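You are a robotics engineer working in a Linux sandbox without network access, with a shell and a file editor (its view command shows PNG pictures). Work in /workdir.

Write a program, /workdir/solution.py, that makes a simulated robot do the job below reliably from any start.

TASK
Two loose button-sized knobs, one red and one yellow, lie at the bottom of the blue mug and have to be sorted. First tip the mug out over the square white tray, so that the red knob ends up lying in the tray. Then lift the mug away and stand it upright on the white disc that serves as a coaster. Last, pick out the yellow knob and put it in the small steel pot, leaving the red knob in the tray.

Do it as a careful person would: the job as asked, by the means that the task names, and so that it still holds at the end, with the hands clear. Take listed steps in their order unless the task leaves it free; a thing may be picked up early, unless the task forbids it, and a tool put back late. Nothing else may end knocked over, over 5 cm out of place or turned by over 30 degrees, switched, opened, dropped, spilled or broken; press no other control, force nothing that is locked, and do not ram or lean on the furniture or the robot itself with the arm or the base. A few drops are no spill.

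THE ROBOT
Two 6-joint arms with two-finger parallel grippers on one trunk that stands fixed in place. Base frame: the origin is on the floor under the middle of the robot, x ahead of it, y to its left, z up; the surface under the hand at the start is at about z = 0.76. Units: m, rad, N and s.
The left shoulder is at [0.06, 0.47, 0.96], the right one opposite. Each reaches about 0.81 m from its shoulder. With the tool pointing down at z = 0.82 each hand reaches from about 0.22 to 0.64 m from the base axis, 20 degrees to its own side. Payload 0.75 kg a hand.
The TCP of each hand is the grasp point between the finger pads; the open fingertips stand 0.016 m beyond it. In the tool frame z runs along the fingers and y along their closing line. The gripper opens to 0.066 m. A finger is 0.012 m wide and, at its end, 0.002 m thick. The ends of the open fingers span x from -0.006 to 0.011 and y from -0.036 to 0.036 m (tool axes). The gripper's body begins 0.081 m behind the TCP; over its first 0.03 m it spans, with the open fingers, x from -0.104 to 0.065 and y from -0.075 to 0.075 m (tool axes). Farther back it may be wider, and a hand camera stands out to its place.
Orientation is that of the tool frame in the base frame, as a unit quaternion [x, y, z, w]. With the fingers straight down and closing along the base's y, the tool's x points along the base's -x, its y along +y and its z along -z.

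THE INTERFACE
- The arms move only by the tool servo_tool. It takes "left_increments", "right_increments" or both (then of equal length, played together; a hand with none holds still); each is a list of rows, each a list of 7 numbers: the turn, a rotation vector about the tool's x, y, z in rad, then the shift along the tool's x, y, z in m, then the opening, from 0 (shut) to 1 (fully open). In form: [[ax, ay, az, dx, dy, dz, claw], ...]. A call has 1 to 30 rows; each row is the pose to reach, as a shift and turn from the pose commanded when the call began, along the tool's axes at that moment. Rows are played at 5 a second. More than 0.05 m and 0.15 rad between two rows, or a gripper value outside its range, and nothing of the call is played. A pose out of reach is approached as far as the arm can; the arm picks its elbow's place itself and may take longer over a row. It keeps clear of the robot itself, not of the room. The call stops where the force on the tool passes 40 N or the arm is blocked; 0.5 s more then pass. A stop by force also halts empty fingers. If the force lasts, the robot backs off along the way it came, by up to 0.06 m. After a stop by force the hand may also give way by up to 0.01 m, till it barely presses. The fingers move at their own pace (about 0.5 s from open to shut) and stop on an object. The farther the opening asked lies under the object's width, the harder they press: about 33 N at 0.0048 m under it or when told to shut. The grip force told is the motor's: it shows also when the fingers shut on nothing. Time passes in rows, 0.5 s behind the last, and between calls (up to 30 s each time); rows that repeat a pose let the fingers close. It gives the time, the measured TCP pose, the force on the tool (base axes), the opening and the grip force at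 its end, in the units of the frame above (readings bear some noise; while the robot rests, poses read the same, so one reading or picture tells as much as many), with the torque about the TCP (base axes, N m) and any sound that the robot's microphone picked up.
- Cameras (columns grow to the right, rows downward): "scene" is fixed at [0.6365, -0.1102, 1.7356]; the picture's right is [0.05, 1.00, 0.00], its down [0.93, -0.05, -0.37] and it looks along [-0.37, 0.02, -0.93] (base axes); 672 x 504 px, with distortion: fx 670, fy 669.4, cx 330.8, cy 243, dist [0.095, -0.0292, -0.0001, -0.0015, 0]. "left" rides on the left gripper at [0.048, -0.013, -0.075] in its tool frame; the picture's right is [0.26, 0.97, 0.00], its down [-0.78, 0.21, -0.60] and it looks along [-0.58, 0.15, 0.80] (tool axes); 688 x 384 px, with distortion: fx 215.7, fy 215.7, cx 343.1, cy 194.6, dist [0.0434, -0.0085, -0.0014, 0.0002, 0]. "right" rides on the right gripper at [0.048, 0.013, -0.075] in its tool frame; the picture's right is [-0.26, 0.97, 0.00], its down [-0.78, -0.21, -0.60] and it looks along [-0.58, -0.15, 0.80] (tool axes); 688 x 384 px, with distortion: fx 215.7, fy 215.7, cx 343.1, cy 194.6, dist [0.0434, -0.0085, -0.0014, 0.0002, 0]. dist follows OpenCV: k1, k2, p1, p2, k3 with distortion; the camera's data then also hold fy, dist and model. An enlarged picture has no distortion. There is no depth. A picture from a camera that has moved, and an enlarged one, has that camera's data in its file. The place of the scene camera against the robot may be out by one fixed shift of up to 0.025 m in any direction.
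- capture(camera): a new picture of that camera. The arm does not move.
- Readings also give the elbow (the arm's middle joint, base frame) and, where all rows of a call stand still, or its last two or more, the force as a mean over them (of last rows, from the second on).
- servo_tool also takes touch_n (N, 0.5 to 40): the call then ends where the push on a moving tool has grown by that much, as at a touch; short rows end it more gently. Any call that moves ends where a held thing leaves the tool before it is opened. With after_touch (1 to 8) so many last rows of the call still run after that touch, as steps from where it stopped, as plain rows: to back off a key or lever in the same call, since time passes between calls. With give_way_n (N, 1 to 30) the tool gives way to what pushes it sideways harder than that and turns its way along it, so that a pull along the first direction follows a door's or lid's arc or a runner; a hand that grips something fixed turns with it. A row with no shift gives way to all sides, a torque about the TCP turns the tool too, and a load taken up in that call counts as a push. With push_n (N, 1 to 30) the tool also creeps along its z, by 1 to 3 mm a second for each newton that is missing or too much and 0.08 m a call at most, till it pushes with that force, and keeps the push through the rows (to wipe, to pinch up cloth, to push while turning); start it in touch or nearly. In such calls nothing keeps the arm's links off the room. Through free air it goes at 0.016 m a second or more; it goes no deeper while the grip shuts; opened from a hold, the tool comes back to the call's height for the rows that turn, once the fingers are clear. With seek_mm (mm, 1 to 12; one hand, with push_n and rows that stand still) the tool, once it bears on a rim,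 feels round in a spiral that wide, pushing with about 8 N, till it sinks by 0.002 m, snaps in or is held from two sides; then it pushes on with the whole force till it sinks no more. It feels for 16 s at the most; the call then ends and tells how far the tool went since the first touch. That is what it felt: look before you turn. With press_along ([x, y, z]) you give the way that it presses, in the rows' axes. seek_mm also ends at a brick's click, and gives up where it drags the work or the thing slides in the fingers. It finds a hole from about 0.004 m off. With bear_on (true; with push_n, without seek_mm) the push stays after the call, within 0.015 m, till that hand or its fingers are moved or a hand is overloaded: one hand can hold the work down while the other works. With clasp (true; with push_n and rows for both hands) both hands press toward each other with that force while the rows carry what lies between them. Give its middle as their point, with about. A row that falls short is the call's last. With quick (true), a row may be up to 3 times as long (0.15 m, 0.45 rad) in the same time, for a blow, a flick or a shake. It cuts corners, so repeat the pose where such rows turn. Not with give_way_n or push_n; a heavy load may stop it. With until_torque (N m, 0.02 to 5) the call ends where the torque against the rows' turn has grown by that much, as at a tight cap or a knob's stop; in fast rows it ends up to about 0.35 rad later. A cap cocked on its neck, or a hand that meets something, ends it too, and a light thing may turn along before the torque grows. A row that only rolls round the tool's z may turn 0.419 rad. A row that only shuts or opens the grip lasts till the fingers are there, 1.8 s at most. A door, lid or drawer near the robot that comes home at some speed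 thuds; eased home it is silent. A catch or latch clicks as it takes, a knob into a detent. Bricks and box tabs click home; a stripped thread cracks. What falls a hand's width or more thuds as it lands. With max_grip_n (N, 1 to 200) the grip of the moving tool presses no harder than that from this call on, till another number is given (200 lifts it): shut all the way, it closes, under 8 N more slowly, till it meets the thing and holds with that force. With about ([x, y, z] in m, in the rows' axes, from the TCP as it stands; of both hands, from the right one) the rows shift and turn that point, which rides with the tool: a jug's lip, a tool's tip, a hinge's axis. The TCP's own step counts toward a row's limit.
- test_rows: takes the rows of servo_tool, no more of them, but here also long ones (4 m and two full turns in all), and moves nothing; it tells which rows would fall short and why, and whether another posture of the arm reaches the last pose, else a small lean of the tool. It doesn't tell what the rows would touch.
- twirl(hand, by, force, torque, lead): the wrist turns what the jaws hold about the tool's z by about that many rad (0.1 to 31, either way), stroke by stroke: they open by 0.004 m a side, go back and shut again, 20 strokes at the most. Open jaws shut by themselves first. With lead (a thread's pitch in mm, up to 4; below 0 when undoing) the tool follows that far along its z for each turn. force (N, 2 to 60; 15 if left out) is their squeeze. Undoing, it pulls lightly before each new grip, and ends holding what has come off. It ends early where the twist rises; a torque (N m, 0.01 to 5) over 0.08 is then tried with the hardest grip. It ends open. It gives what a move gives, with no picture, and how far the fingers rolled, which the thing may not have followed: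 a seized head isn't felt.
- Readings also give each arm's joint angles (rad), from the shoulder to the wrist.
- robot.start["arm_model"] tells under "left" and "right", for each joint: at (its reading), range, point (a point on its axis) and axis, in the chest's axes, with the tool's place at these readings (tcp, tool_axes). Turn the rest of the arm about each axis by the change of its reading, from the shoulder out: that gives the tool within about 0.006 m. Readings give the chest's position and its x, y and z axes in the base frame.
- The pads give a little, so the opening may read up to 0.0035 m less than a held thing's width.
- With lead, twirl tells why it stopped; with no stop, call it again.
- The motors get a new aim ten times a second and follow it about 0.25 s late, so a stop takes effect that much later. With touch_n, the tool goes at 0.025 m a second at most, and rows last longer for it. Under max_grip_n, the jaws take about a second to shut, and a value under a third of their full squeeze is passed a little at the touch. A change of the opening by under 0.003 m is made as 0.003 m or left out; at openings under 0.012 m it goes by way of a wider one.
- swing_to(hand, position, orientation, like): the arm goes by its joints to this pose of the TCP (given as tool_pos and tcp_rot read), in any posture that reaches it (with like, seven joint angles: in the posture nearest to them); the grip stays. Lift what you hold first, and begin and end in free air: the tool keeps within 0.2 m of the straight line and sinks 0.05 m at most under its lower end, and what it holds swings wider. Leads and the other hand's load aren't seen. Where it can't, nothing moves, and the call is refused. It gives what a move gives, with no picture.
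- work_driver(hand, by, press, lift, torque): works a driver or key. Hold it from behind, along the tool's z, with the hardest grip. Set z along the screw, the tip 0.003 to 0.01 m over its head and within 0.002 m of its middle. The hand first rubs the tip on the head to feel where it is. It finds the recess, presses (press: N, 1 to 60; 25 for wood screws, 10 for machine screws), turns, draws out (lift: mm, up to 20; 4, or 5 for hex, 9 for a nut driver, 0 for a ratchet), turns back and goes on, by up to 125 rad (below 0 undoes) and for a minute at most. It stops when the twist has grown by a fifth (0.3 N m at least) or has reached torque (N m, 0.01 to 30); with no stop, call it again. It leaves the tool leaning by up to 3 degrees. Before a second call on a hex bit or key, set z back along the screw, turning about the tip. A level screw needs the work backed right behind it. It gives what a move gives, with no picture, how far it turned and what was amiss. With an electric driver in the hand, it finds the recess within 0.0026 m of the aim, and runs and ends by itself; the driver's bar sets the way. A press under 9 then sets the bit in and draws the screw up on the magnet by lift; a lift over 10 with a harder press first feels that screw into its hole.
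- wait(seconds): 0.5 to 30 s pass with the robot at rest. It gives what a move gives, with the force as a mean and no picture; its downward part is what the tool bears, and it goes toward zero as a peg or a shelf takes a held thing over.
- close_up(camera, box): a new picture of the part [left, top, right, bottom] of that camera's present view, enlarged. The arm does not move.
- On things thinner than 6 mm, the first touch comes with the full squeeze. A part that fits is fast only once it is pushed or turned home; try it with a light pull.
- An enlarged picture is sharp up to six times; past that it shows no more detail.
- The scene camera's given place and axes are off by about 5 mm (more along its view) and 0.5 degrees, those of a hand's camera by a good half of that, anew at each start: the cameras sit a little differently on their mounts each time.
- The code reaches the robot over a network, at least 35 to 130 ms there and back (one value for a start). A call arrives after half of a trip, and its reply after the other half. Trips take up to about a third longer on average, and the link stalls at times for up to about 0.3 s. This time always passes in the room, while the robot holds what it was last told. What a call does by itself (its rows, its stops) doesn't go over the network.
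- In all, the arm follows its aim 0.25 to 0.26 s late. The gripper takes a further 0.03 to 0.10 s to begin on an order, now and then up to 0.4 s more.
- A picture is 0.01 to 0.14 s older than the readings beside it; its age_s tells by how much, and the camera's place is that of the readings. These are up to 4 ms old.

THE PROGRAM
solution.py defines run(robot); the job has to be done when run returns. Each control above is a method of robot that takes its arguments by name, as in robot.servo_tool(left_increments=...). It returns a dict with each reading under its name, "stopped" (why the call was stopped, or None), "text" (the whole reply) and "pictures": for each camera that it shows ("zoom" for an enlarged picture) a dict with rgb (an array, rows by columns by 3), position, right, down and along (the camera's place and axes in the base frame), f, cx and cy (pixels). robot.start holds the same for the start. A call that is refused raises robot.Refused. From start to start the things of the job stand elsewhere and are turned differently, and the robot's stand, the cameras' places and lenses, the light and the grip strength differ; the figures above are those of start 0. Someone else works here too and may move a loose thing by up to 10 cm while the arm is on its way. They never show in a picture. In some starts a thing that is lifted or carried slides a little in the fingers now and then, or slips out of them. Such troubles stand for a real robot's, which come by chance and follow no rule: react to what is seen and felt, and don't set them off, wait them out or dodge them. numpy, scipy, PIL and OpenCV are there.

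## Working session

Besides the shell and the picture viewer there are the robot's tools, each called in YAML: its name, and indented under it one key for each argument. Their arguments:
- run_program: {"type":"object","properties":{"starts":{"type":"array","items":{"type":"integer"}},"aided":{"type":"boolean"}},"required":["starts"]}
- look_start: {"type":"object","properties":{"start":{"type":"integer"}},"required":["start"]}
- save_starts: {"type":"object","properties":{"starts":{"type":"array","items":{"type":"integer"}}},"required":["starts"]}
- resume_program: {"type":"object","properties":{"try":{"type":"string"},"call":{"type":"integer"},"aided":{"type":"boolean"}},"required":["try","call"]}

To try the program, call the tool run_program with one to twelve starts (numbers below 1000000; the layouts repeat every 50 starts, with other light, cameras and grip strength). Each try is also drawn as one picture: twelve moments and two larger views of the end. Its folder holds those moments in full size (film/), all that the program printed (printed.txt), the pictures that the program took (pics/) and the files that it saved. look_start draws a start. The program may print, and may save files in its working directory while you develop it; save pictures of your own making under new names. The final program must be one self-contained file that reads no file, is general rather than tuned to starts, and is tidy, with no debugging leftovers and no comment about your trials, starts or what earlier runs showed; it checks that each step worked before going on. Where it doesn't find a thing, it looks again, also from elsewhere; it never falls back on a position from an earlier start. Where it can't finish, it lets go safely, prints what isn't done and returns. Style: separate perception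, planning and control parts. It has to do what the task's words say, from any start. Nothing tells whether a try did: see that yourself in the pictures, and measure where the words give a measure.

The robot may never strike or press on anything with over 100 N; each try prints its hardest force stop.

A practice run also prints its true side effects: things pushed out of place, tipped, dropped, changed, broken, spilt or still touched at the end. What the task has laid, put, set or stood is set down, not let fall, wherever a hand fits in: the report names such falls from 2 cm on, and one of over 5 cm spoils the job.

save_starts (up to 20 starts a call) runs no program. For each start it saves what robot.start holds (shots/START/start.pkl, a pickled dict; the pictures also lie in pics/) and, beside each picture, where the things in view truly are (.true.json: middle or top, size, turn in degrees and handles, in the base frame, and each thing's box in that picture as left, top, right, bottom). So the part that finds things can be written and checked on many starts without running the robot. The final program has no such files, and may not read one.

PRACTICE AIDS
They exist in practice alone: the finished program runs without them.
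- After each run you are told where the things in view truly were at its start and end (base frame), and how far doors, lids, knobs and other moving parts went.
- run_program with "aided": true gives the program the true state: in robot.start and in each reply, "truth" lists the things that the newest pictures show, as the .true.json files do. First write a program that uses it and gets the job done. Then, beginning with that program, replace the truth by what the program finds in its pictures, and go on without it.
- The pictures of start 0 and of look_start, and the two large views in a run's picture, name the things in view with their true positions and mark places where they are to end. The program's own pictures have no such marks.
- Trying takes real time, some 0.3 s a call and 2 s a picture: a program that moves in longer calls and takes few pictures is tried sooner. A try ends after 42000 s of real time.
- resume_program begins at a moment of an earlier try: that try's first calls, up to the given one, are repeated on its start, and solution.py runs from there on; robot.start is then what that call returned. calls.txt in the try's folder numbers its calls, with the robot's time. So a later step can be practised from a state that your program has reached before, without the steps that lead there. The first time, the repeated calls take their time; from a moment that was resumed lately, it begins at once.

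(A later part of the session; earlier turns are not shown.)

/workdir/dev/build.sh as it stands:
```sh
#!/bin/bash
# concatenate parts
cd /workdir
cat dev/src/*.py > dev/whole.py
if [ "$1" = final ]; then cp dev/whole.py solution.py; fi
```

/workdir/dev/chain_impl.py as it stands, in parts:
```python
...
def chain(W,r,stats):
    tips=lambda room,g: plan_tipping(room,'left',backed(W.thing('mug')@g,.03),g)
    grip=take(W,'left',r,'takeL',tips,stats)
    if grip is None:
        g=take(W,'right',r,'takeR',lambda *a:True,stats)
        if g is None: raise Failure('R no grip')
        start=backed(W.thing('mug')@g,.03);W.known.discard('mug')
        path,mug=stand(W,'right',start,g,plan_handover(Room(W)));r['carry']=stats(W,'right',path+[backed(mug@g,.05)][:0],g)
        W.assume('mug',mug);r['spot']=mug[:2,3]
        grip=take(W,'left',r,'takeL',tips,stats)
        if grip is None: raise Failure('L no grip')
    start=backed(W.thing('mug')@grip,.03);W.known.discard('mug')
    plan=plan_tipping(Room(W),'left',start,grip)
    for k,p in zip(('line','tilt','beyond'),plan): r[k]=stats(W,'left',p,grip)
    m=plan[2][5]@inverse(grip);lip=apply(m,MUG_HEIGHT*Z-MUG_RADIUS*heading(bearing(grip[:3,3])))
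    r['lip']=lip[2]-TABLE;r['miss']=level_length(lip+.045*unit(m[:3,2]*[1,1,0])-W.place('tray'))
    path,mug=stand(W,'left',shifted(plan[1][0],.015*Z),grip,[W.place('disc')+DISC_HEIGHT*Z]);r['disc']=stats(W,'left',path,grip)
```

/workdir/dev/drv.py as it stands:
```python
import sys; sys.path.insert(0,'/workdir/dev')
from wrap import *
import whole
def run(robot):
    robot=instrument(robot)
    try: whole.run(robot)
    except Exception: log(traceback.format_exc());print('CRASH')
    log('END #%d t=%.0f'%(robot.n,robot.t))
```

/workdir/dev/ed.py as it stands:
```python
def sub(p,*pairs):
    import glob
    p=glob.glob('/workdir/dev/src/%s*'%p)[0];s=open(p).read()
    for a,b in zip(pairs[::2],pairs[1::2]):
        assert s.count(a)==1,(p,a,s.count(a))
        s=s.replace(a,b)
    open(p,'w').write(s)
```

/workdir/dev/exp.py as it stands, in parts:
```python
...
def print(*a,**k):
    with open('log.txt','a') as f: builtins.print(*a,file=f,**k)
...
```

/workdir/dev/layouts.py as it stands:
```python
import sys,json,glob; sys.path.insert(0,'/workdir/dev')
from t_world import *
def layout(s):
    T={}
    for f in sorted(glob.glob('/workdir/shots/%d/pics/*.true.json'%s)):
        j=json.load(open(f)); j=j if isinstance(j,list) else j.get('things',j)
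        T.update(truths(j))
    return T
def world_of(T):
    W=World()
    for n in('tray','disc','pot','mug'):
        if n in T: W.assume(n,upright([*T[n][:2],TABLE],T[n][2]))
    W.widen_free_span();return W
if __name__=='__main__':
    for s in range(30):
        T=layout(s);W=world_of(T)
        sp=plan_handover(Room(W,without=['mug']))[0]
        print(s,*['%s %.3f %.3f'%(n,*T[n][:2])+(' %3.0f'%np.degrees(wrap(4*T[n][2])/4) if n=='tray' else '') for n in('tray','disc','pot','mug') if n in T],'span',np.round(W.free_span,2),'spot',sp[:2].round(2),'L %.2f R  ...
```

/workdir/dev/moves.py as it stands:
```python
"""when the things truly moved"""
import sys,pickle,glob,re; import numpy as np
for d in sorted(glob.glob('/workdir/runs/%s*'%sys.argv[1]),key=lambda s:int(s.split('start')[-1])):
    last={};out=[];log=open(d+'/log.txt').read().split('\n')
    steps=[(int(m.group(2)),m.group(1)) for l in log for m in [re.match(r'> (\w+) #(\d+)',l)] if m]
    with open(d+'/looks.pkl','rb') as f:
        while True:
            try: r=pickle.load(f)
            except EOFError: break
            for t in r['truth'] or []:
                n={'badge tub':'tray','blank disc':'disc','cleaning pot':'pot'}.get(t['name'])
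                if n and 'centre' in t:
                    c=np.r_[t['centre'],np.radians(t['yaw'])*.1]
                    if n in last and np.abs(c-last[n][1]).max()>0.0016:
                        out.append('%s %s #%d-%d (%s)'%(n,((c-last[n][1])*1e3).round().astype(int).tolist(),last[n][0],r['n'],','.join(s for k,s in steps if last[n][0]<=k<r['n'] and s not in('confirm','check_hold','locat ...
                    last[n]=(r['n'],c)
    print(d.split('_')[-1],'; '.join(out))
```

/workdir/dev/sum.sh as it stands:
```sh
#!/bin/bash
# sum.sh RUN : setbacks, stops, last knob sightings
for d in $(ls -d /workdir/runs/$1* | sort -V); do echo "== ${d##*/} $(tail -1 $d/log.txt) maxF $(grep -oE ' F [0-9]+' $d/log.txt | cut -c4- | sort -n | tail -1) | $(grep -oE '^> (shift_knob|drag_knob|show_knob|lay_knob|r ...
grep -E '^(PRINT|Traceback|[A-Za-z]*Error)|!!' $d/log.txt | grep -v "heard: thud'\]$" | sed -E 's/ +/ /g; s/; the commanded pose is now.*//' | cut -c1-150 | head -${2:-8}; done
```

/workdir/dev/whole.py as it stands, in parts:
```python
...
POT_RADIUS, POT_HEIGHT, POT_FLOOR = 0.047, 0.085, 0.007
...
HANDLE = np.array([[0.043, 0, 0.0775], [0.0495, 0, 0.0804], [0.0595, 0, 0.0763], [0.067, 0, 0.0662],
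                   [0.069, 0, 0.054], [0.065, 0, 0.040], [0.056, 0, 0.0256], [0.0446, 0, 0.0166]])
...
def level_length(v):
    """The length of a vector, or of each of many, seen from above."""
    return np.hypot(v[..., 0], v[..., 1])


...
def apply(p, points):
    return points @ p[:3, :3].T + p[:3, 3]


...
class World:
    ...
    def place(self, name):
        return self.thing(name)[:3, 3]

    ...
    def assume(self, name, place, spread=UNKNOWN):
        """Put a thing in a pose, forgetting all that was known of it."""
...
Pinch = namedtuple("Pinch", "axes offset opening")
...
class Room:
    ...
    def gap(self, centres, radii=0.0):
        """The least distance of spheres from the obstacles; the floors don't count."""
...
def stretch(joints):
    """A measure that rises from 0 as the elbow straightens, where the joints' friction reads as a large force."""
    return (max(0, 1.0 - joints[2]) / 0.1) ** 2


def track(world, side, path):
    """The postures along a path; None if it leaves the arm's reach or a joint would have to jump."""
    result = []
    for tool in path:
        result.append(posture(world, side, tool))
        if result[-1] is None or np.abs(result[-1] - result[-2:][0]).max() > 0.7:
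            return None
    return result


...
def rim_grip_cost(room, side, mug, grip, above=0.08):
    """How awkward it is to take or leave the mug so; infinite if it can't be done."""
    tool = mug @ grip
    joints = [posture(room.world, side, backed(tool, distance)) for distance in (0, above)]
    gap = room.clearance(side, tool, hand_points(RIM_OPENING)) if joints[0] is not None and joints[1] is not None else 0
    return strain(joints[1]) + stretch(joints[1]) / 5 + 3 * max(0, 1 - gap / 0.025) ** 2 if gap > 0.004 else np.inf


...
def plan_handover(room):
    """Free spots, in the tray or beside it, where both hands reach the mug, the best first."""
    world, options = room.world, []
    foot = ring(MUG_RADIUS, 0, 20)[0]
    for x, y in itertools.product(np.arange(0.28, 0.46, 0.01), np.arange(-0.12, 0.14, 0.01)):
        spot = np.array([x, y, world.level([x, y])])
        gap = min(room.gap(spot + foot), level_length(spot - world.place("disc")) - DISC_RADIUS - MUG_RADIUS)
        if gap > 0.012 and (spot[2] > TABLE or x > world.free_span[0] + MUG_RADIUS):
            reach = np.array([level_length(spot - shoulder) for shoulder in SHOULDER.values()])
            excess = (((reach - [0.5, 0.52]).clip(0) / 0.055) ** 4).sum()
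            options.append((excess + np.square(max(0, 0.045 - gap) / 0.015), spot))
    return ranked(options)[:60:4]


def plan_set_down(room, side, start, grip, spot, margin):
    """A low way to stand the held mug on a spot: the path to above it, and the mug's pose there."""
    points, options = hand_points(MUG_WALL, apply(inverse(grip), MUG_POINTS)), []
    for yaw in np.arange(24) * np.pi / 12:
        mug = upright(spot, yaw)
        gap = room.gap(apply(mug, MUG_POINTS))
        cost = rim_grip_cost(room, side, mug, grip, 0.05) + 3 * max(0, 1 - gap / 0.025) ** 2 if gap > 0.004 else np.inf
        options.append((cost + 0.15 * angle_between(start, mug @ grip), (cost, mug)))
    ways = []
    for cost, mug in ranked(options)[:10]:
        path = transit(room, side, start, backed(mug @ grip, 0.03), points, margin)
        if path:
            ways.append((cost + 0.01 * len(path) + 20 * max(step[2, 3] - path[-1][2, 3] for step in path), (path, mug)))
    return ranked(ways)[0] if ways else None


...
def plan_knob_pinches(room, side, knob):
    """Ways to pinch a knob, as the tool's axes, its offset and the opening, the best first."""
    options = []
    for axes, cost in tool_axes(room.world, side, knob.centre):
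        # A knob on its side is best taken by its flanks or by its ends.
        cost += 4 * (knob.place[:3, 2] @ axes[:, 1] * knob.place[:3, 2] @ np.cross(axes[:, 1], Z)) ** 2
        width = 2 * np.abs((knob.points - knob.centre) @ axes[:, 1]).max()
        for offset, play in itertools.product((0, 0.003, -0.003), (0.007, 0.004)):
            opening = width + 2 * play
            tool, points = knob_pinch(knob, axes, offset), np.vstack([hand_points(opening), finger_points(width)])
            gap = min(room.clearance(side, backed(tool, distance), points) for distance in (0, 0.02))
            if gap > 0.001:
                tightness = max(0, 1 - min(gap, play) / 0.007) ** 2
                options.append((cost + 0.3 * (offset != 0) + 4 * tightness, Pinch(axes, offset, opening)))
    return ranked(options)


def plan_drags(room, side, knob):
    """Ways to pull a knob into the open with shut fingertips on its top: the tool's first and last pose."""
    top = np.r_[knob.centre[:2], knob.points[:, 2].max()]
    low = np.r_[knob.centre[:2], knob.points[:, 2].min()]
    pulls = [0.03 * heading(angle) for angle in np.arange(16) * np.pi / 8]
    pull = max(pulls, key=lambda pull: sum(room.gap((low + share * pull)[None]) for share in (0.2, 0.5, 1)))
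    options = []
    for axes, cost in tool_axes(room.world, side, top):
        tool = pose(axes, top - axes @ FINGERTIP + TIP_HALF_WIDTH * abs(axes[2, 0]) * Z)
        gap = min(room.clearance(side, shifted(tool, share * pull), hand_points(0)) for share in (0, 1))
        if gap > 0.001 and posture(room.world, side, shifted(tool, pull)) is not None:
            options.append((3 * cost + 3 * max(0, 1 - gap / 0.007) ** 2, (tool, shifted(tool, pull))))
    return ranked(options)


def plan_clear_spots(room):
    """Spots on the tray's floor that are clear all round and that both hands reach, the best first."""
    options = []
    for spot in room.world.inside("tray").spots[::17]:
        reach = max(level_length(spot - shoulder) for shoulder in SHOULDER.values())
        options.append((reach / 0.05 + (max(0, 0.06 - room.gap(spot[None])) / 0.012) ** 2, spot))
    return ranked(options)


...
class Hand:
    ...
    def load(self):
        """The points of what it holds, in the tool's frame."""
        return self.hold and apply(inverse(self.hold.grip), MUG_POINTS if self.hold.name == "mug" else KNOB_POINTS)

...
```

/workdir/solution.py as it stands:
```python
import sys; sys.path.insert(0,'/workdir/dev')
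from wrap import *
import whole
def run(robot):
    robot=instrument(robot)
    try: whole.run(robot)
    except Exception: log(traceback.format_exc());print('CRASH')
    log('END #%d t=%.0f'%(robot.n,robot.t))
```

run_program:
  starts: [20,70,120,161,157]
  aided: true

```text
start 20: the program ran to its end; ended at 206 s after 131 calls; force stops 0; side effects: none; picture: runs/044_start20/film.png
truly, at the start (base frame, m): mug middle [0.473, -0.382, 0.807], turned 8.0 degrees; badge tub middle [0.426, -0.106, 0.775], turned -86.0 degrees; spare knob middle [0.444, -0.386, 0.775], turned 8.0 degrees; badge tub top [0.426, -0.106, 0.763], turned -86.0 degrees; blank disc middle [0.477, 0.142, 0.761], turned 92.0 degrees; spare knob middle [0.466, -0.383, 0.775], turned 8.0 degrees; cleaning pot middle [0.334, 0.161, 0.803], turned 152.0 degrees; cassette recorder stop key middle [0.58, 0.093, 0.819], slid to -0.0 (shut 0.0, open 0.003); mixer second channel fader middle [0.604, -0.069, 0.829], slid to 0.0 (shut 0.0, open 0.066); mixer sixth channel fader middle [0.604, -0.285, 0.829], slid to 0.0 (shut 0.0, open 0.066); cassette recorder forward key middle [0.58, 0.124, 0.819], slid to -0.0 (shut 0.0, open 0.003); mixer fifth channel fader middle [0.604, -0.231, 0.829], slid to 0.0 (shut 0.0, open 0.066); mixer third channel fader middle [0.604, -0.123, 0.829], slid to 0.0 (shut 0.0, open 0.066); cassette recorder rewind key middle [0.58, 0.155, 0.819], slid to -0.0 (shut 0.0, open 0.003); mixer first channel fader middle [0.637, -0.015, 0.829], slid to 0.033 (shut 0.0, open 0.066); mixer fourth channel fader middle [0.604, -0.177, 0.829], slid to 0.0 (shut 0.0, open 0.066)
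truly, at the end (base frame, m): mug middle [0.488, 0.153, 0.809], turned 50.0 degrees; badge tub middle [0.389, -0.17, 0.775], turned -87.0 degrees; spare knob middle [0.301, -0.07, 0.773], turned -44.0 degrees; badge tub top [0.389, -0.17, 0.763], turned -87.0 degrees; blank disc middle [0.479, 0.141, 0.761], turned 92.0 degrees; spare knob middle [0.311, 0.183, 0.773], turned 7.0 degrees; cleaning pot middle [0.334, 0.161, 0.803], turned 152.0 degrees
truly, parts that move: cassette recorder stop key slides from 0 (shut) to 3 (open) mm: -0 at the start, -0 to -0 on the way, -0 at the end; mixer second channel fader slides from 0 (shut) to 66 (open) mm: 0 at the start, 0 to 0 on the way, 0 at the end; mixer sixth channel fader slides from 0 (shut) to 66 (open) mm: 0 at the start, 0 to 0 on the way, 0 at the end; cassette recorder forward key slides from 0 (shut) to 3 (open) mm: -0 at the start, -0 to -0 on the way, -0 at the end; mixer fifth channel fader slides from 0 (shut) to 66 (open) mm: 0 at the start, 0 to 0 on the way, 0 at the end; mixer third channel fader slides from 0 (shut) to 66 (open) mm: 0 at the start, 0 to 0 on the way, 0 at the end; cassette recorder rewind key slides from 0 (shut) to 3 (open) mm: -0 at the start, -0 to -0 on the way, -0 at the end; mixer first channel fader slides from 0 (shut) to 66 (open) mm: 33 at the start, 33 to 33 on the way, 33 at the end

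start 70: the program ran to its end; ended at 267 s after 175 calls; force stops 1, the hardest at 40 N; side effects: none; picture: runs/044_start70/film.png
truly, at the start (base frame, m): mug middle [0.473, -0.382, 0.807], turned 8.0 degrees; badge tub middle [0.426, -0.106, 0.775], turned -86.0 degrees; spare knob middle [0.444, -0.386, 0.775], turned 8.0 degrees; badge tub top [0.426, -0.106, 0.763], turned -86.0 degrees; blank disc middle [0.477, 0.142, 0.761], turned 92.0 degrees; spare knob middle [0.466, -0.383, 0.775], turned 8.0 degrees; cleaning pot middle [0.334, 0.161, 0.803], turned 152.0 degrees; cassette recorder stop key middle [0.58, 0.093, 0.819], slid to -0.0 (shut 0.0, open 0.003); cassette recorder forward key middle [0.58, 0.124, 0.819], slid to -0.0 (shut 0.0, open 0.003); mixer second channel fader middle [0.604, -0.069, 0.829], slid to 0.0 (shut 0.0, open 0.066); cassette recorder rewind key middle [0.58, 0.155, 0.819], slid to -0.0 (shut 0.0, open 0.003); mixer third channel fader middle [0.604, -0.123, 0.829], slid to 0.0 (shut 0.0, open 0.066); mixer first channel fader middle [0.637, -0.015, 0.829], slid to 0.033 (shut 0.0, open 0.066); cassette recorder play key middle [0.58, 0.186, 0.819], slid to -0.0 (shut 0.0, open 0.003); mixer sixth channel fader middle [0.604, -0.285, 0.829], slid to 0.0 (shut 0.0, open 0.066); cassette recorder level knob middle [0.633, 0.099, 0.825], turned to 135.0 degrees (shut 0.0, open 270.0)
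truly, at the end (base frame, m): mug middle [0.49, 0.146, 0.809], turned 43.0 degrees; badge tub middle [0.426, -0.106, 0.775], turned -86.0 degrees; spare knob middle [0.353, -0.057, 0.772], turned 160.0 degrees; badge tub top [0.426, -0.106, 0.763], turned -86.0 degrees; blank disc middle [0.477, 0.142, 0.761], turned 92.0 degrees; spare knob middle [0.341, 0.175, 0.772], turned 119.0 degrees; cleaning pot middle [0.334, 0.161, 0.803], turned 152.0 degrees
truly, parts that move: cassette recorder stop key slides from 0 (shut) to 3 (open) mm: -0 at the start, -0 to -0 on the way, -0 at the end; cassette recorder forward key slides from 0 (shut) to 3 (open) mm: -0 at the start, -0 to -0 on the way, -0 at the end; mixer second channel fader slides from 0 (shut) to 66 (open) mm: 0 at the start, 0 to 0 on the way, 0 at the end; cassette recorder rewind key slides from 0 (shut) to 3 (open) mm: -0 at the start, -0 to -0 on the way, -0 at the end; mixer third channel fader slides from 0 (shut) to 66 (open) mm: 0 at the start, 0 to 0 on the way, 0 at the end; mixer first channel fader slides from 0 (shut) to 66 (open) mm: 33 at the start, 33 to 33 on the way, 33 at the end; cassette recorder play key slides from 0 (shut) to 3 (open) mm: -0 at the start, -0 to -0 on the way, -0 at the end; mixer sixth channel fader slides from 0 (shut) to 66 (open) mm: 0 at the start, 0 to 0 on the way, 0 at the end

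start 120: the program ran to its end; ended at 216 s after 133 calls; force stops 1, the hardest at 40 N; side effects: none; picture: runs/044_start120/film.png
truly, at the start (base frame, m): mug middle [0.473, -0.382, 0.807], turned 8.0 degrees; badge tub middle [0.426, -0.106, 0.775], turned -86.0 degrees; spare knob middle [0.444, -0.386, 0.775], turned 8.0 degrees; badge tub top [0.426, -0.106, 0.763], turned -86.0 degrees; blank disc middle [0.477, 0.142, 0.761], turned 92.0 degrees; spare knob middle [0.466, -0.383, 0.775], turned 8.0 degrees; cleaning pot middle [0.334, 0.161, 0.803], turned 152.0 degrees; cassette recorder stop key middle [0.58, 0.093, 0.819], slid to -0.0 (shut 0.0, open 0.003); cassette recorder forward key middle [0.58, 0.124, 0.819], slid to -0.0 (shut 0.0, open 0.003); mixer second channel fader middle [0.604, -0.069, 0.829], slid to 0.0 (shut 0.0, open 0.066); cassette recorder rewind key middle [0.58, 0.155, 0.819], slid to -0.0 (shut 0.0, open 0.003); mixer third channel fader middle [0.604, -0.123, 0.829], slid to 0.0 (shut 0.0, open 0.066); mixer sixth channel fader middle [0.604, -0.285, 0.829], slid to 0.0 (shut 0.0, open 0.066); mixer fifth channel fader middle [0.604, -0.231, 0.829], slid to 0.0 (shut 0.0, open 0.066); mixer first channel fader middle [0.637, -0.015, 0.829], slid to 0.033 (shut 0.0, open 0.066); cassette recorder play key middle [0.58, 0.186, 0.819], slid to -0.0 (shut 0.0, open 0.003)
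truly, at the end (base frame, m): mug middle [0.492, 0.146, 0.809], turned 59.0 degrees; badge tub middle [0.426, -0.106, 0.775], turned -86.0 degrees; spare knob middle [0.337, -0.017, 0.773], turned -42.0 degrees; badge tub top [0.426, -0.106, 0.763], turned -86.0 degrees; blank disc middle [0.479, 0.14, 0.761], turned 92.0 degrees; spare knob middle [0.322, 0.165, 0.772], turned -179.0 degrees; cleaning pot middle [0.334, 0.16, 0.803], turned 152.0 degrees
truly, parts that move: cassette recorder stop key slides from 0 (shut) to 3 (open) mm: -0 at the start, -0 to -0 on the way, -0 at the end; cassette recorder forward key slides from 0 (shut) to 3 (open) mm: -0 at the start, -0 to -0 on the way, -0 at the end; mixer second channel fader slides from 0 (shut) to 66 (open) mm: 0 at the start, 0 to 0 on the way, 0 at the end; cassette recorder rewind key slides from 0 (shut) to 3 (open) mm: -0 at the start, -0 to -0 on the way, -0 at the end; mixer third channel fader slides from 0 (shut) to 66 (open) mm: 0 at the start, 0 to 0 on the way, 0 at the end; mixer sixth channel fader slides from 0 (shut) to 66 (open) mm: 0 at the start, 0 to 0 on the way, 0 at the end; mixer fifth channel fader slides from 0 (shut) to 66 (open) mm: 0 at the start, 0 to 0 on the way, 0 at the end; mixer first channel fader slides from 0 (shut) to 66 (open) mm: 33 at the start, 33 to 33 on the way, 33 at the end

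start 161: the program ran to its end; ended at 209 s after 138 calls; force stops 0; side effects: none; picture: runs/044_start161/film.png
truly, at the start (base frame, m): mug middle [0.476, -0.367, 0.807], turned 54.0 degrees; badge tub middle [0.42, -0.04, 0.775], turned -90.0 degrees; spare knob middle [0.46, -0.39, 0.775], turned 54.0 degrees; badge tub top [0.42, -0.04, 0.763], turned -90.0 degrees; blank disc middle [0.48, 0.17, 0.761], turned -90.0 degrees; spare knob middle [0.472, -0.372, 0.775], turned 54.0 degrees; cleaning pot middle [0.366, 0.314, 0.803], turned -156.0 degrees; mixer sixth channel fader middle [0.604, -0.285, 0.829], slid to 0.0 (shut 0.0, open 0.066); mixer fifth channel fader middle [0.604, -0.231, 0.829], slid to 0.0 (shut 0.0, open 0.066); mixer fourth channel fader middle [0.604, -0.177, 0.829], slid to 0.0 (shut 0.0, open 0.066); mixer main fader middle [0.67, -0.368, 0.829], slid to 0.066 (shut 0.0, open 0.066); drum machine first step key middle [0.579, -0.496, 0.808], slid to -0.0 (shut 0.0, open 0.003); mixer third channel fader middle [0.604, -0.123, 0.829], slid to 0.0 (shut 0.0, open 0.066); drum machine second step key middle [0.579, -0.532, 0.808], slid to -0.0 (shut 0.0, open 0.003); mixer sixth channel mute switch middle [0.707, -0.285, 0.827], turned to -7.0 degrees (shut -7.0, open 7.0); mixer fifth channel mute switch middle [0.707, -0.231, 0.827], turned to -7.0 degrees (shut -7.0, open 7.0)
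truly, at the end (base frame, m): mug middle [0.484, 0.184, 0.809], turned 75.0 degrees; badge tub middle [0.409, -0.119, 0.775], turned -91.0 degrees; spare knob middle [0.303, -0.066, 0.773], turned 166.0 degrees; badge tub top [0.409, -0.119, 0.763], turned -91.0 degrees; blank disc middle [0.483, 0.168, 0.761], turned -89.0 degrees; spare knob middle [0.39, 0.316, 0.773], turned -128.0 degrees; cleaning pot middle [0.366, 0.314, 0.803], turned -156.0 degrees
truly, parts that move: mixer sixth channel fader slides from 0 (shut) to 66 (open) mm: 0 at the start, 0 to 0 on the way, 0 at the end; mixer fifth channel fader slides from 0 (shut) to 66 (open) mm: 0 at the start, 0 to 0 on the way, 0 at the end; mixer fourth channel fader slides from 0 (shut) to 66 (open) mm: 0 at the start, 0 to 0 on the way, 0 at the end; mixer main fader slides from 0 (shut) to 66 (open) mm: 66 at the start, 66 to 66 on the way, 66 at the end; drum machine first step key slides from 0 (shut) to 3 (open) mm: -0 at the start, -0 to -0 on the way, -0 at the end; mixer third channel fader slides from 0 (shut) to 66 (open) mm: 0 at the start, 0 to 0 on the way, 0 at the end; drum machine second step key slides from 0 (shut) to 3 (open) mm: -0 at the start, -0 to -0 on the way, -0 at the end; mixer sixth channel mute switch turns from -7 (shut) to 7 (open) degrees: -7 at the start, -7 to -7 on the way, -7 at the end

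start 157: the program ran to its end; ended at 218 s after 131 calls; force stops 0; side effects: none; picture: runs/044_start157/film.png
truly, at the start (base frame, m): mug middle [0.362, -0.306, 0.807], turned -78.0 degrees; badge tub middle [0.367, -0.096, 0.775], turned 89.0 degrees; spare knob middle [0.356, -0.277, 0.775], turned -78.0 degrees; badge tub top [0.367, -0.096, 0.763], turned 89.0 degrees; blank disc middle [0.43, 0.17, 0.761], turned -90.0 degrees; spare knob middle [0.36, -0.299, 0.775], turned -78.0 degrees; cleaning pot middle [0.333, 0.298, 0.803], turned 28.0 degrees; cassette recorder stop key middle [0.53, 0.093, 0.819], slid to -0.0 (shut 0.0, open 0.003); cassette recorder forward key middle [0.53, 0.124, 0.819], slid to -0.0 (shut 0.0, open 0.003); cassette recorder rewind key middle [0.53, 0.155, 0.819], slid to -0.0 (shut 0.0, open 0.003); cassette recorder play key middle [0.53, 0.186, 0.819], slid to -0.0 (shut 0.0, open 0.003); cassette recorder level knob middle [0.583, 0.099, 0.825], turned to 135.0 degrees (shut 0.0, open 270.0); cassette recorder record key middle [0.53, 0.217, 0.819], slid to -0.0 (shut 0.0, open 0.003); mixer second channel fader middle [0.554, -0.069, 0.829], slid to 0.0 (shut 0.0, open 0.066); mixer first channel fader middle [0.587, -0.015, 0.829], slid to 0.033 (shut 0.0, open 0.066); mixer third channel fader middle [0.554, -0.123, 0.829], slid to 0.0 (shut 0.0, open 0.066)
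truly, at the end (base frame, m): mug middle [0.414, 0.17, 0.809], turned 164.0 degrees; badge tub middle [0.367, -0.096, 0.775], turned 89.0 degrees; spare knob middle [0.332, -0.016, 0.772], turned 115.0 degrees; badge tub top [0.367, -0.096, 0.763], turned 89.0 degrees; blank disc middle [0.432, 0.169, 0.761], turned -90.0 degrees; spare knob middle [0.326, 0.298, 0.773], turned -107.0 degrees; cleaning pot middle [0.333, 0.298, 0.803], turned 28.0 degrees
truly, parts that move: cassette recorder stop key slides from 0 (shut) to 3 (open) mm: -0 at the start, -0 to -0 on the way, -0 at the end; cassette recorder forward key slides from 0 (shut) to 3 (open) mm: -0 at the start, -0 to -0 on the way, -0 at the end; cassette recorder rewind key slides from 0 (shut) to 3 (open) mm: -0 at the start, -0 to -0 on the way, -0 at the end; cassette recorder play key slides from 0 (shut) to 3 (open) mm: -0 at the start, -0 to -0 on the way, -0 at the end; cassette recorder level knob turns from 0 (shut) to 270 (open) degrees: 135 at the start, 135 to 135 on the way, 135 at the end; cassette recorder record key slides from 0 (shut) to 3 (open) mm: -0 at the start, -0 to -0 on the way, -0 at the end; mixer second channel fader slides from 0 (shut) to 66 (open) mm: 0 at the start, 0 to 0 on the way, 0 at the end; mixer first channel fader slides from 0 (shut) to 66 (open) mm: 33 at the start, 33 to 33 on the way, 33 at the end
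```

```bash
cd /workdir; dev/sum.sh 044 | cut -c1-90
```

```text
== 044_start20 END #131 t=206 maxF 34 | 
== 044_start70 END #175 t=267 maxF 30 | shift_knob lay_knob 
 !! #68 t=121.2 stopped in row 4 (left hand): the force on the tool passed its limit at 40
PRINT #133 t=210 Trying again: the knob is not where it was.
== 044_start120 END #133 t=216 maxF 38 | 
 !! #65 t=121.9 stopped in row 18 (left hand): the force on the tool passed its limit at 4
== 044_start157 END #131 t=218 maxF 32 | 
== 044_start161 END #138 t=209 maxF 38 | 
```

```bash
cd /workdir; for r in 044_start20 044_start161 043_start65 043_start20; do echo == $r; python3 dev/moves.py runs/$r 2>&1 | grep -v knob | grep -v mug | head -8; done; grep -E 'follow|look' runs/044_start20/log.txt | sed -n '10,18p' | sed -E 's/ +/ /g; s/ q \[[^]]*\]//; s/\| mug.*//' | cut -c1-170
```

```text
== 044_start20
== 044_start161
== 043_start65
== 043_start20
 look #10 scene [] -> disc,mug,pot,tray,turn | tray 3.6 6.5 -0.0° disc 4.0 5.3 pot 4.4 6.7 mug 4.3 7.3 0.0° 
 look #11 scene ['tray'] -> disc,mug,pot,tray,turn | tray 3.5 6.3 -0.0° disc 3.9 5.1 pot 4.3 6.8 mug 4.2 7.1 -0.2° 
 r follow #12 at [ 0.23 -0.32 1.17] err [-1.8 -0.3 2.8] 0.9° w 65.9 F 11
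 l follow #13 at [ 0.398 -0.052 0.834] err [ 1.6 -5. 15.7] 1.7° w 65.9 F 27
 look #15 scene ['tray'] -> disc,mug,pot,tray,turn | tray 3.7 6.6 0.1° disc 3.8 5.4 pot 3.9 7.3 mug 4.0 7.4 -0.3° 
 look #16 left ['tray'] -> mug,tray,turn | tray 4.9 4.7 0.2° disc 4.3 4.1 pot 4.4 5.8 mug 5.0 5.9 -0.0° 
 l follow #17 at [0.23 0.32 1.17] err [-3.7 4.1 5.2] 1.8° w 65.9 F 10
 r follow #18 at [ 0.378 -0.179 0.829] err [4.2 3.9 7.8] 1.2° w 65.9 F 16
 r follow #20 at [ 0.479 -0.374 1.018] err [1.1 1.7 7.8] 1.3° w 65.9 F 19
```

```bash
cd /workdir; for r in 044_start20 044_start161 043_start20; do echo == $r; python3 dev/moves.py $r 2>&1 | cut -c1-200 | grep -vE '^ *#?[0-9]* *(mug|knob)' | head -8; done; head -20 dev/moves.py
```

```text
== 044_start20
start20 tray [-37, -64, 0, -2] #11-15 (calibrate); disc [2, -1, 0, 0] #79-88 (leave_mug)
== 044_start161
start161 tray [-11, -79, 0, -2] #11-15 (calibrate); disc [3, -2, 0, 2] #81-89 (leave_mug)
== 043_start20
start20 pot [-10, 7, 0, 0] #53-58 (lift_mug); disc [1, -3, 0, 0] #100-109 (leave_mug)
"""when the things truly moved"""
import sys,pickle,glob,re; import numpy as np
for d in sorted(glob.glob('/workdir/runs/%s*'%sys.argv[1]),key=lambda s:int(s.split('start')[-1])):
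    last={};out=[];log=open(d+'/log.txt').read().split('\n')
    steps=[(int(m.group(2)),m.group(1)) for l in log for m in [re.match(r'> (\w+) #(\d+)',l)] if m]
    with open(d+'/looks.pkl','rb') as f:
        while True:
            try: r=pickle.load(f)
            except EOFError: break
            for t in r['truth'] or []:
                n={'badge tub':'tray','blank disc':'disc','cleaning pot':'pot'}.get(t['name'])
                if n and 'centre' in t:
                    c=np.r_[t['centre'],np.radians(t['yaw'])*.1]
                    if n in last and np.abs(c-last[n][1]).max()>0.0016:
                        out.append('%s %s #%d-%d (%s)'%(n,((c-last[n][1])*1e3).round().astype(int).tolist(),last[n][0],r['n'],','.join(s for k,s in steps if last[n][0]<=k<r['n'] and s not in('confirm','check_hold','locate'))))
                    last[n]=(r['n'],c)
    print(d.split('_')[-1],'; '.join(out))
```

```bash
cd /workdir; sed -n '/#4[0-9]/,/#60/p' runs/043_start20/log.txt | grep -vE '^>' | sed -E 's/ +/ /g; s/\| knob.*//; s/0\.([0-9]{3})/.\1/g; s/tray -?[0-9.]+ -?[0-9.]+ -?[0-9.]+° disc -?[0-9.]+ -?[0-9.]+//' | cut -c1-170 | head -24; ls runs/043_start20/pics | grep png | sed -n '18,26p' | tr '\n' ' '
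```

```text
 r follow #40 at [.341 .036 0.85 ] err [ 1. -1.2 -1.4] 0.5° q [ 1.1 1. 0.7 -0. 1.5 -1.7] w 5.0 F 3
 r follow #41 at [0.34 .037 .832] err [0.2 0.9 3.1] 0.1° q [ 1.1 1. 0.8 -0. 1.4 -1.7] w 4.9 F 24
 grip .034 -> .0339
 r follow #44 at [.342 .037 .905] err [-1.7 1.2 0.8] 0.5° q [ 1.1 1. 0.6 -0. 1.7 -1.7] w 33.9 F 9
 r follow #45 at [ 0.23 -0.32 1.17] err [-4. 0.8 -1. ] 0.6° q [ 0.8 -0.5 1.7 -0.2 1.8 0.5] w 65.9 F 8
 l follow #46 at [.341 .098 1.017] err [ 0.9 1.1 11.1] 1.5° q [ 0.9 0.3 1.3 0.1 1.5 -0. ] w 65.9 F 20
 look #47 left ['mug'] -> disc,mug,pot,tray,turn |  pot 5.9 4.9 mug 5.7 6.9 -1.2° | mug .363 .081 .807 t0 y62 
 l follow #48 at [.342 .039 0.91 ] err [ 2.4 -3.3 12.5] 1.6° q [1. 0.6 1.1 0.1 1.4 0.5] w 34.0 F 23
 l settle x2 #50 at [.342 .039 0.91 ] err [ 0.4 -0.3 1.5] 0.4° q [1. 0.6 1.2 0.1 1.4 0.5] w 34.0 F 21
 look #51 left [] -> mug,pot,tray,turn |  pot 5.8 4.1 mug 6.1 6.7 -0.3° | mug .363 .081 .807 t0 y62 
 l follow #52 at [.343 .039 .885] err [-1.1 -1.3 0.9] 0.4° q [1. 0.6 1.2 0.1 1.3 0.5] w 34.0 F 8
 look #53 left [] -> mug,pot,tray,turn |  pot 5.4 3.6 mug 5.7 6.9 0.1° | mug .363 .081 .807 t0 y62 
 l follow #54 at [.343 .039 .885] err [-0.9 -0.7 0.7] 0.3° q [1. 0.6 1.2 0.1 1.3 0.5] w 34.0 F 8
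 l follow #55 at [.343 .039 .835] err [-0.8 -0.1 0.9] 0.1° q [1. 0.7 1.3 0.1 1.2 0.5] w 34.0 F 7
 grip .000 -> .0048
 l follow #57 at [.343 .039 .865] err [ 0.5 -2.9 3.4] 0.7° q [1. 0.7 1.2 0.1 1.3 0.5] w 4.8 F 12
 look #58 scene ['tray'] -> disc,tray |  pot 15.3 -3.5 | mug .358 .081 .839 t1 y69 
 held #59 depth 18.7 turn [-0.4 -0.5 5.6] | mug .358 .081 .839 t1 y69 
 l follow #60 at [ 0.41 -.116 .898] err [-1.5 -0.6 -1.5] 0.4° q [1. 1. 0.7 0.4 1. 0.9] w 4.8 F 34
038_right.png 042_scene.png 043_right.png 056_left.png 061_left.png 063_left.png 069_scene.png 070_left.png 073_scene.png 
```

```bash
cd /workdir; python3 - <<'E'
import sys;sys.path.insert(0,'dev')
from ed import sub
sub('c_','''def track(world''','''def tightness(gap, ample):
    """A measure that rises from 0 to 1 as a gap closes from an ample one."""
    return max(0, 1 - gap / ample) ** 2


def track(world''',
'''stretch(joints[1]) / 5 + 3 * max(0, 1 - gap / 0.025) ** 2 if''','''stretch(joints[1]) / 5 + 3 * tightness(gap, 0.025) if''',
'''        cost = rim_grip_cost(room, side, mug, grip, 0.05) + 3 * max(0, 1 - gap / 0.025) ** 2 if gap > 0.004 else np.inf
''','''        cost = rim_grip_cost(room, side, mug, grip, 0.05) + 3 * tightness(gap, 0.025) if gap > 0.004 else np.inf
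        # The handle needs more room, as it swings round when fingers take the wall.
        cost += 8 * tightness(room.gap(apply(mug, HANDLE[2:6])), 0.035)
''',
'''                tightness = max(0, 1 - min(gap, play) / 0.007) ** 2
                options.append((cost + 0.3 * (offset != 0) + 4 * tightness, Pinch(axes, offset, opening)))''',
'''                squeeze = 0.3 * (offset != 0) + 4 * tightness(min(gap, play), 0.007)
                options.append((cost + squeeze, Pinch(axes, offset, opening)))''',
'''3 * max(0, 1 - gap / 0.007) ** 2, (tool''','''3 * tightness(gap, 0.007), (tool''',
'''excess + np.square(max(0, 0.045 - gap) / 0.015), spot''','''excess + 9 * tightness(gap, 0.045), spot''',
'''(max(0, 0.06 - room.gap(spot[None])) / 0.012) ** 2, spot''','''25 * tightness(room.gap(spot[None]), 0.06), spot''')
s=open('dev/chain_impl.py').read()
s=s.replace("W.assume('mug',mug);","r['hgap']=level_length(apply(mug,HANDLE)-W.place('pot')).min()-POT_RADIUS;W.assume('mug',mug);")
s+="    r['dgap']=level_length(apply(mug,HANDLE)-W.place('pot')).min()-POT_RADIUS\n"
open('dev/chain_impl.py','w').write(s)
E
dev/build.sh; awk 'length>120' dev/whole.py; time python3 dev/t_chain.py new3 4;  python3 - <<'E'
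import pickle,numpy as np
R=pickle.load(open('/tmp/chain_new3.pkl','rb'))
for r in R:
    if 'fail' not in r and (min(r[k][0] for k in('carry','line','tilt','disc') if k in r)<.8 or min(r.get('hgap',1),r['dgap'])<.03): print(r['case'],r.get('spot',np.zeros(2)).round(2),*['%s %.2f %.3f'%(k,*r[k]) for k in('carry','line','tilt','disc') if k in r],'hgap %.3f %.3f'%(r.get('hgap',1),r['dgap']))
E
```

```text
cases 120 time med 2.2 max 39.7 fails []
takeR   n=120 elbow min 1.08 p10 1.50 med 1.84 n<.8: 0 | height med 0.000 p90 0.000 max 0.000 n>.07: 0 worst (12, 0) (0, 0)
carry   n=120 elbow min 0.65 p10 0.97 med 1.22 n<.8: 3 | height med 0.050 p90 0.098 max 0.099 n>.07: 30 worst (20, 0) (20, 0)
takeL   n=120 elbow min 0.73 p10 0.98 med 1.02 n<.8: 1 | height med 0.000 p90 0.000 max 0.000 n>.07: 0 worst (20, 2) (0, 0)
line    n=120 elbow min 0.82 p10 1.06 med 1.10 n<.8: 0 | height med 0.058 p90 0.058 max 0.101 n>.07: 3 worst (20, 2) (20, 0)
tilt    n=120 elbow min 0.96 p10 1.07 med 1.25 n<.8: 0 | height med 0.058 p90 0.073 max 0.097 n>.07: 13 worst (18, 2) (5, 1)
beyond  n=120 elbow min 1.11 p10 1.21 med 1.42 n<.8: 0 | height med 0.078 p90 0.098 max 0.119 n>.07: 77 worst (20, 2) (22, 2)
disc    n=120 elbow min 0.92 p10 1.02 med 1.20 n<.8: 0 | height med 0.073 p90 0.079 max 0.109 n>.07: 84 worst (0, 0) (4, 1)
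miss [0.025 0.034 0.085]
lip [0.051 0.061 0.079]
(11, 1) [0.34 0.07] carry 0.72 0.050 line 1.26 0.030 tilt 1.21 0.058 disc 1.14 0.043 hgap 0.137 0.106
(20, 0) [0.33 0.06] carry 0.65 0.099 line 1.11 0.101 tilt 1.11 0.048 disc 1.08 0.063 hgap 0.038 0.119
(20, 3) [0.33 0.06] carry 0.65 0.099 line 1.11 0.101 tilt 1.11 0.048 disc 1.08 0.063 hgap 0.038 0.119
real	4m21.868s
user	8m37.237s
sys	0m0.113s
```

```bash
cd /workdir; for d in runs/043_* runs/044_*; do echo -n "${d##*/}: "; grep -E '^ +held #' $d/log.txt | sed -E 's/ +/ /g; s/^ held (#[0-9]+) (depth )?([0-9.]+|None).*mug [-0-9. ]+t([0-9]+).*/\3@t\4/' | tr '\n' ' '; echo; done; grep -n "def held_mug" -A32 dev/src/b_view.py
```

```text
043_start20: 17.7@t1 14.8@t1 18.7@t1 19.5@t34 21.1@t40 20.6@t35 22.7@t34 21.0@t2 
043_start22: 15.5@t2 14.9@t1 0.0@t2 0.8@t2 1.3@t1 18.1@t2 18.7@t17 20.0@t17 17.8@t1 
043_start65: 20.1@t0 19.2@t0 19.9@t1 18.7@t1 19.7@t1 19.1@t1 
043_start70: 18.1@t1 17.8@t1 20.0@t2 20.8@t35 21.1@t41 20.3@t3 20.4@t6 20.1@t17 26.1@t20 None@t20 21.0@t0 
043_start72: 21.5@t0 20.0@t2 19.2@t1 19.8@t2 20.8@t2 13.6@t1 
043_start74: 19.7@t1 17.7@t1 16.6@t2 16.5@t1 16.3@t1 16.4@t1 
044_start120: 17.9@t1 17.0@t1 17.9@t2 19.0@t35 19.5@t36 17.9@t3 
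044_start157: 17.5@t2 17.2@t1 21.2@t0 20.0@t2 20.7@t1 20.9@t2 
044_start161: 19.8@t0 19.7@t1 20.5@t1 19.9@t0 20.6@t1 19.9@t0 
044_start20: 17.4@t1 11.7@t1 18.3@t1 18.1@t18 17.8@t16 17.8@t2 
044_start70: 17.7@t1 17.3@t1 19.1@t1 19.2@t35 20.3@t36 18.9@t2 
389:def held_mug(view, camera, grip):
390-    """How the mug sits in the fingers now: the tool's pose in its frame, or None. The camera is in the tool's frame."""
391-    def viewpoint(twist):
392-        return grip @ inverse(nudged(np.eye(4), twist)) @ camera
393-
394-    outline = mug_mouth_outline(90)
395-    rolls, slides = np.arange(-8, 9) * 0.045, np.arange(-5, 16) * 0.002
396-    twists = [np.array([0, 0, roll, 0, 0, slide]) for roll in rolls for slide in slides]
397-    pixels, normals = zip(*(view.normals(outline.points, outline.tangents, viewpoint(twist)) for twist in twists))
398-    scores = match(view, np.array(pixels), np.array(normals), outline.kinds, 9)
399-    spreads = np.array([0.01, 0.012, 0.2, 0.002, 0.0015, 0.01])
400-    for best in np.argsort(-scores)[:4]:
401-        result = trace(view, lambda eye: outline, viewpoint, twists[best], np.zeros(6), np.diag(spreads ** 2), range(6))
402-        if result:
403-            return viewpoint(result[0]) @ inverse(camera)
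404-    return None
405-
406-
407-# How a knob can rest on a floor: cap up, cap down, or on its side.
408-STANCES = ([pose(None, 0.008 * Z), pose(turn(X * np.pi), 0.009 * Z)]
409-           + [pose(turn(Z * yaw) @ turn(Y * 1.69), 0.0092 * Z) for yaw in np.arange(24) * np.pi / 12])
410-
411-# Somewhere that knobs may lie: spots on its floor, the border through which they are seen,
412-# bodies that may hide them, and how well a knob has to fit the picture there.
413-Area = namedtuple("Area", "spots border screens least_fit", defaults=[0.55])
414-
415-
416-class Knob:
417-    """A knob's pose. `yellowness` is the yellow area seen on it less the red, in square millimetres."""
418-
419-    def __init__(self, place, yellowness):
420-        self.place, self.yellowness = place, yellowness
421-
```

```bash
cd /workdir; grep -B2 -E '^ +held #.*depth [01]\.' runs/043_start22/log.txt | grep -E 'follow|held|look' | sed -E 's/ +/ /g; s/\| knob.*//; s/\| tray.*\| mug/| mug/; s/ q \[[^]]*\]//' | cut -c1-140; grep -E 'l follow' runs/043_start22/log.txt | sed -n '10,13p' | cut -c1-90; cp dev/drv.py solution.py
```

```text
 look #57 scene ['tray'] -> disc,pot,tray | mug 0.274 -0.069 0.827 t2 y-116 
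 held #58 depth 0.0 turn [ 0.5 -1.2 -2.3] | mug 0.274 -0.070 0.827 t2 y-116 
 held #60 depth 0.8 turn [ 0.2 -0.8 -0. ] | mug 0.274 -0.070 0.827 t2 y-116 
 look #62 scene ['tray'] -> disc,pot,tray | mug 0.283 -0.074 0.846 t1 y-70 
 held #63 depth 1.3 turn [ 0.3 -0.5 0.3] | mug 0.283 -0.074 0.846 t1 y-70 
   l follow #56  at [ 0.293 -0.02   0.868] err [-0.2 -2.1  4.7] 0.6° q [ 1.1  0.8  1.  -0.
   l follow #61  at [ 0.259 -0.027  0.887] err [ 0.7 -1.9  4.6] 0.4° q [ 1.2  0.7  1.1 -0.
   l follow #64  at [ 0.259 -0.027  0.882] err [-0.7 -3.1 -1.4] 0.2° q [ 1.2  0.7  1.1 -0.
   l follow #66  at [ 0.26  -0.027  0.867] err [-0.7  0.8  0.9] 0.5° q [ 1.2  0.7  1.1 -0.
```

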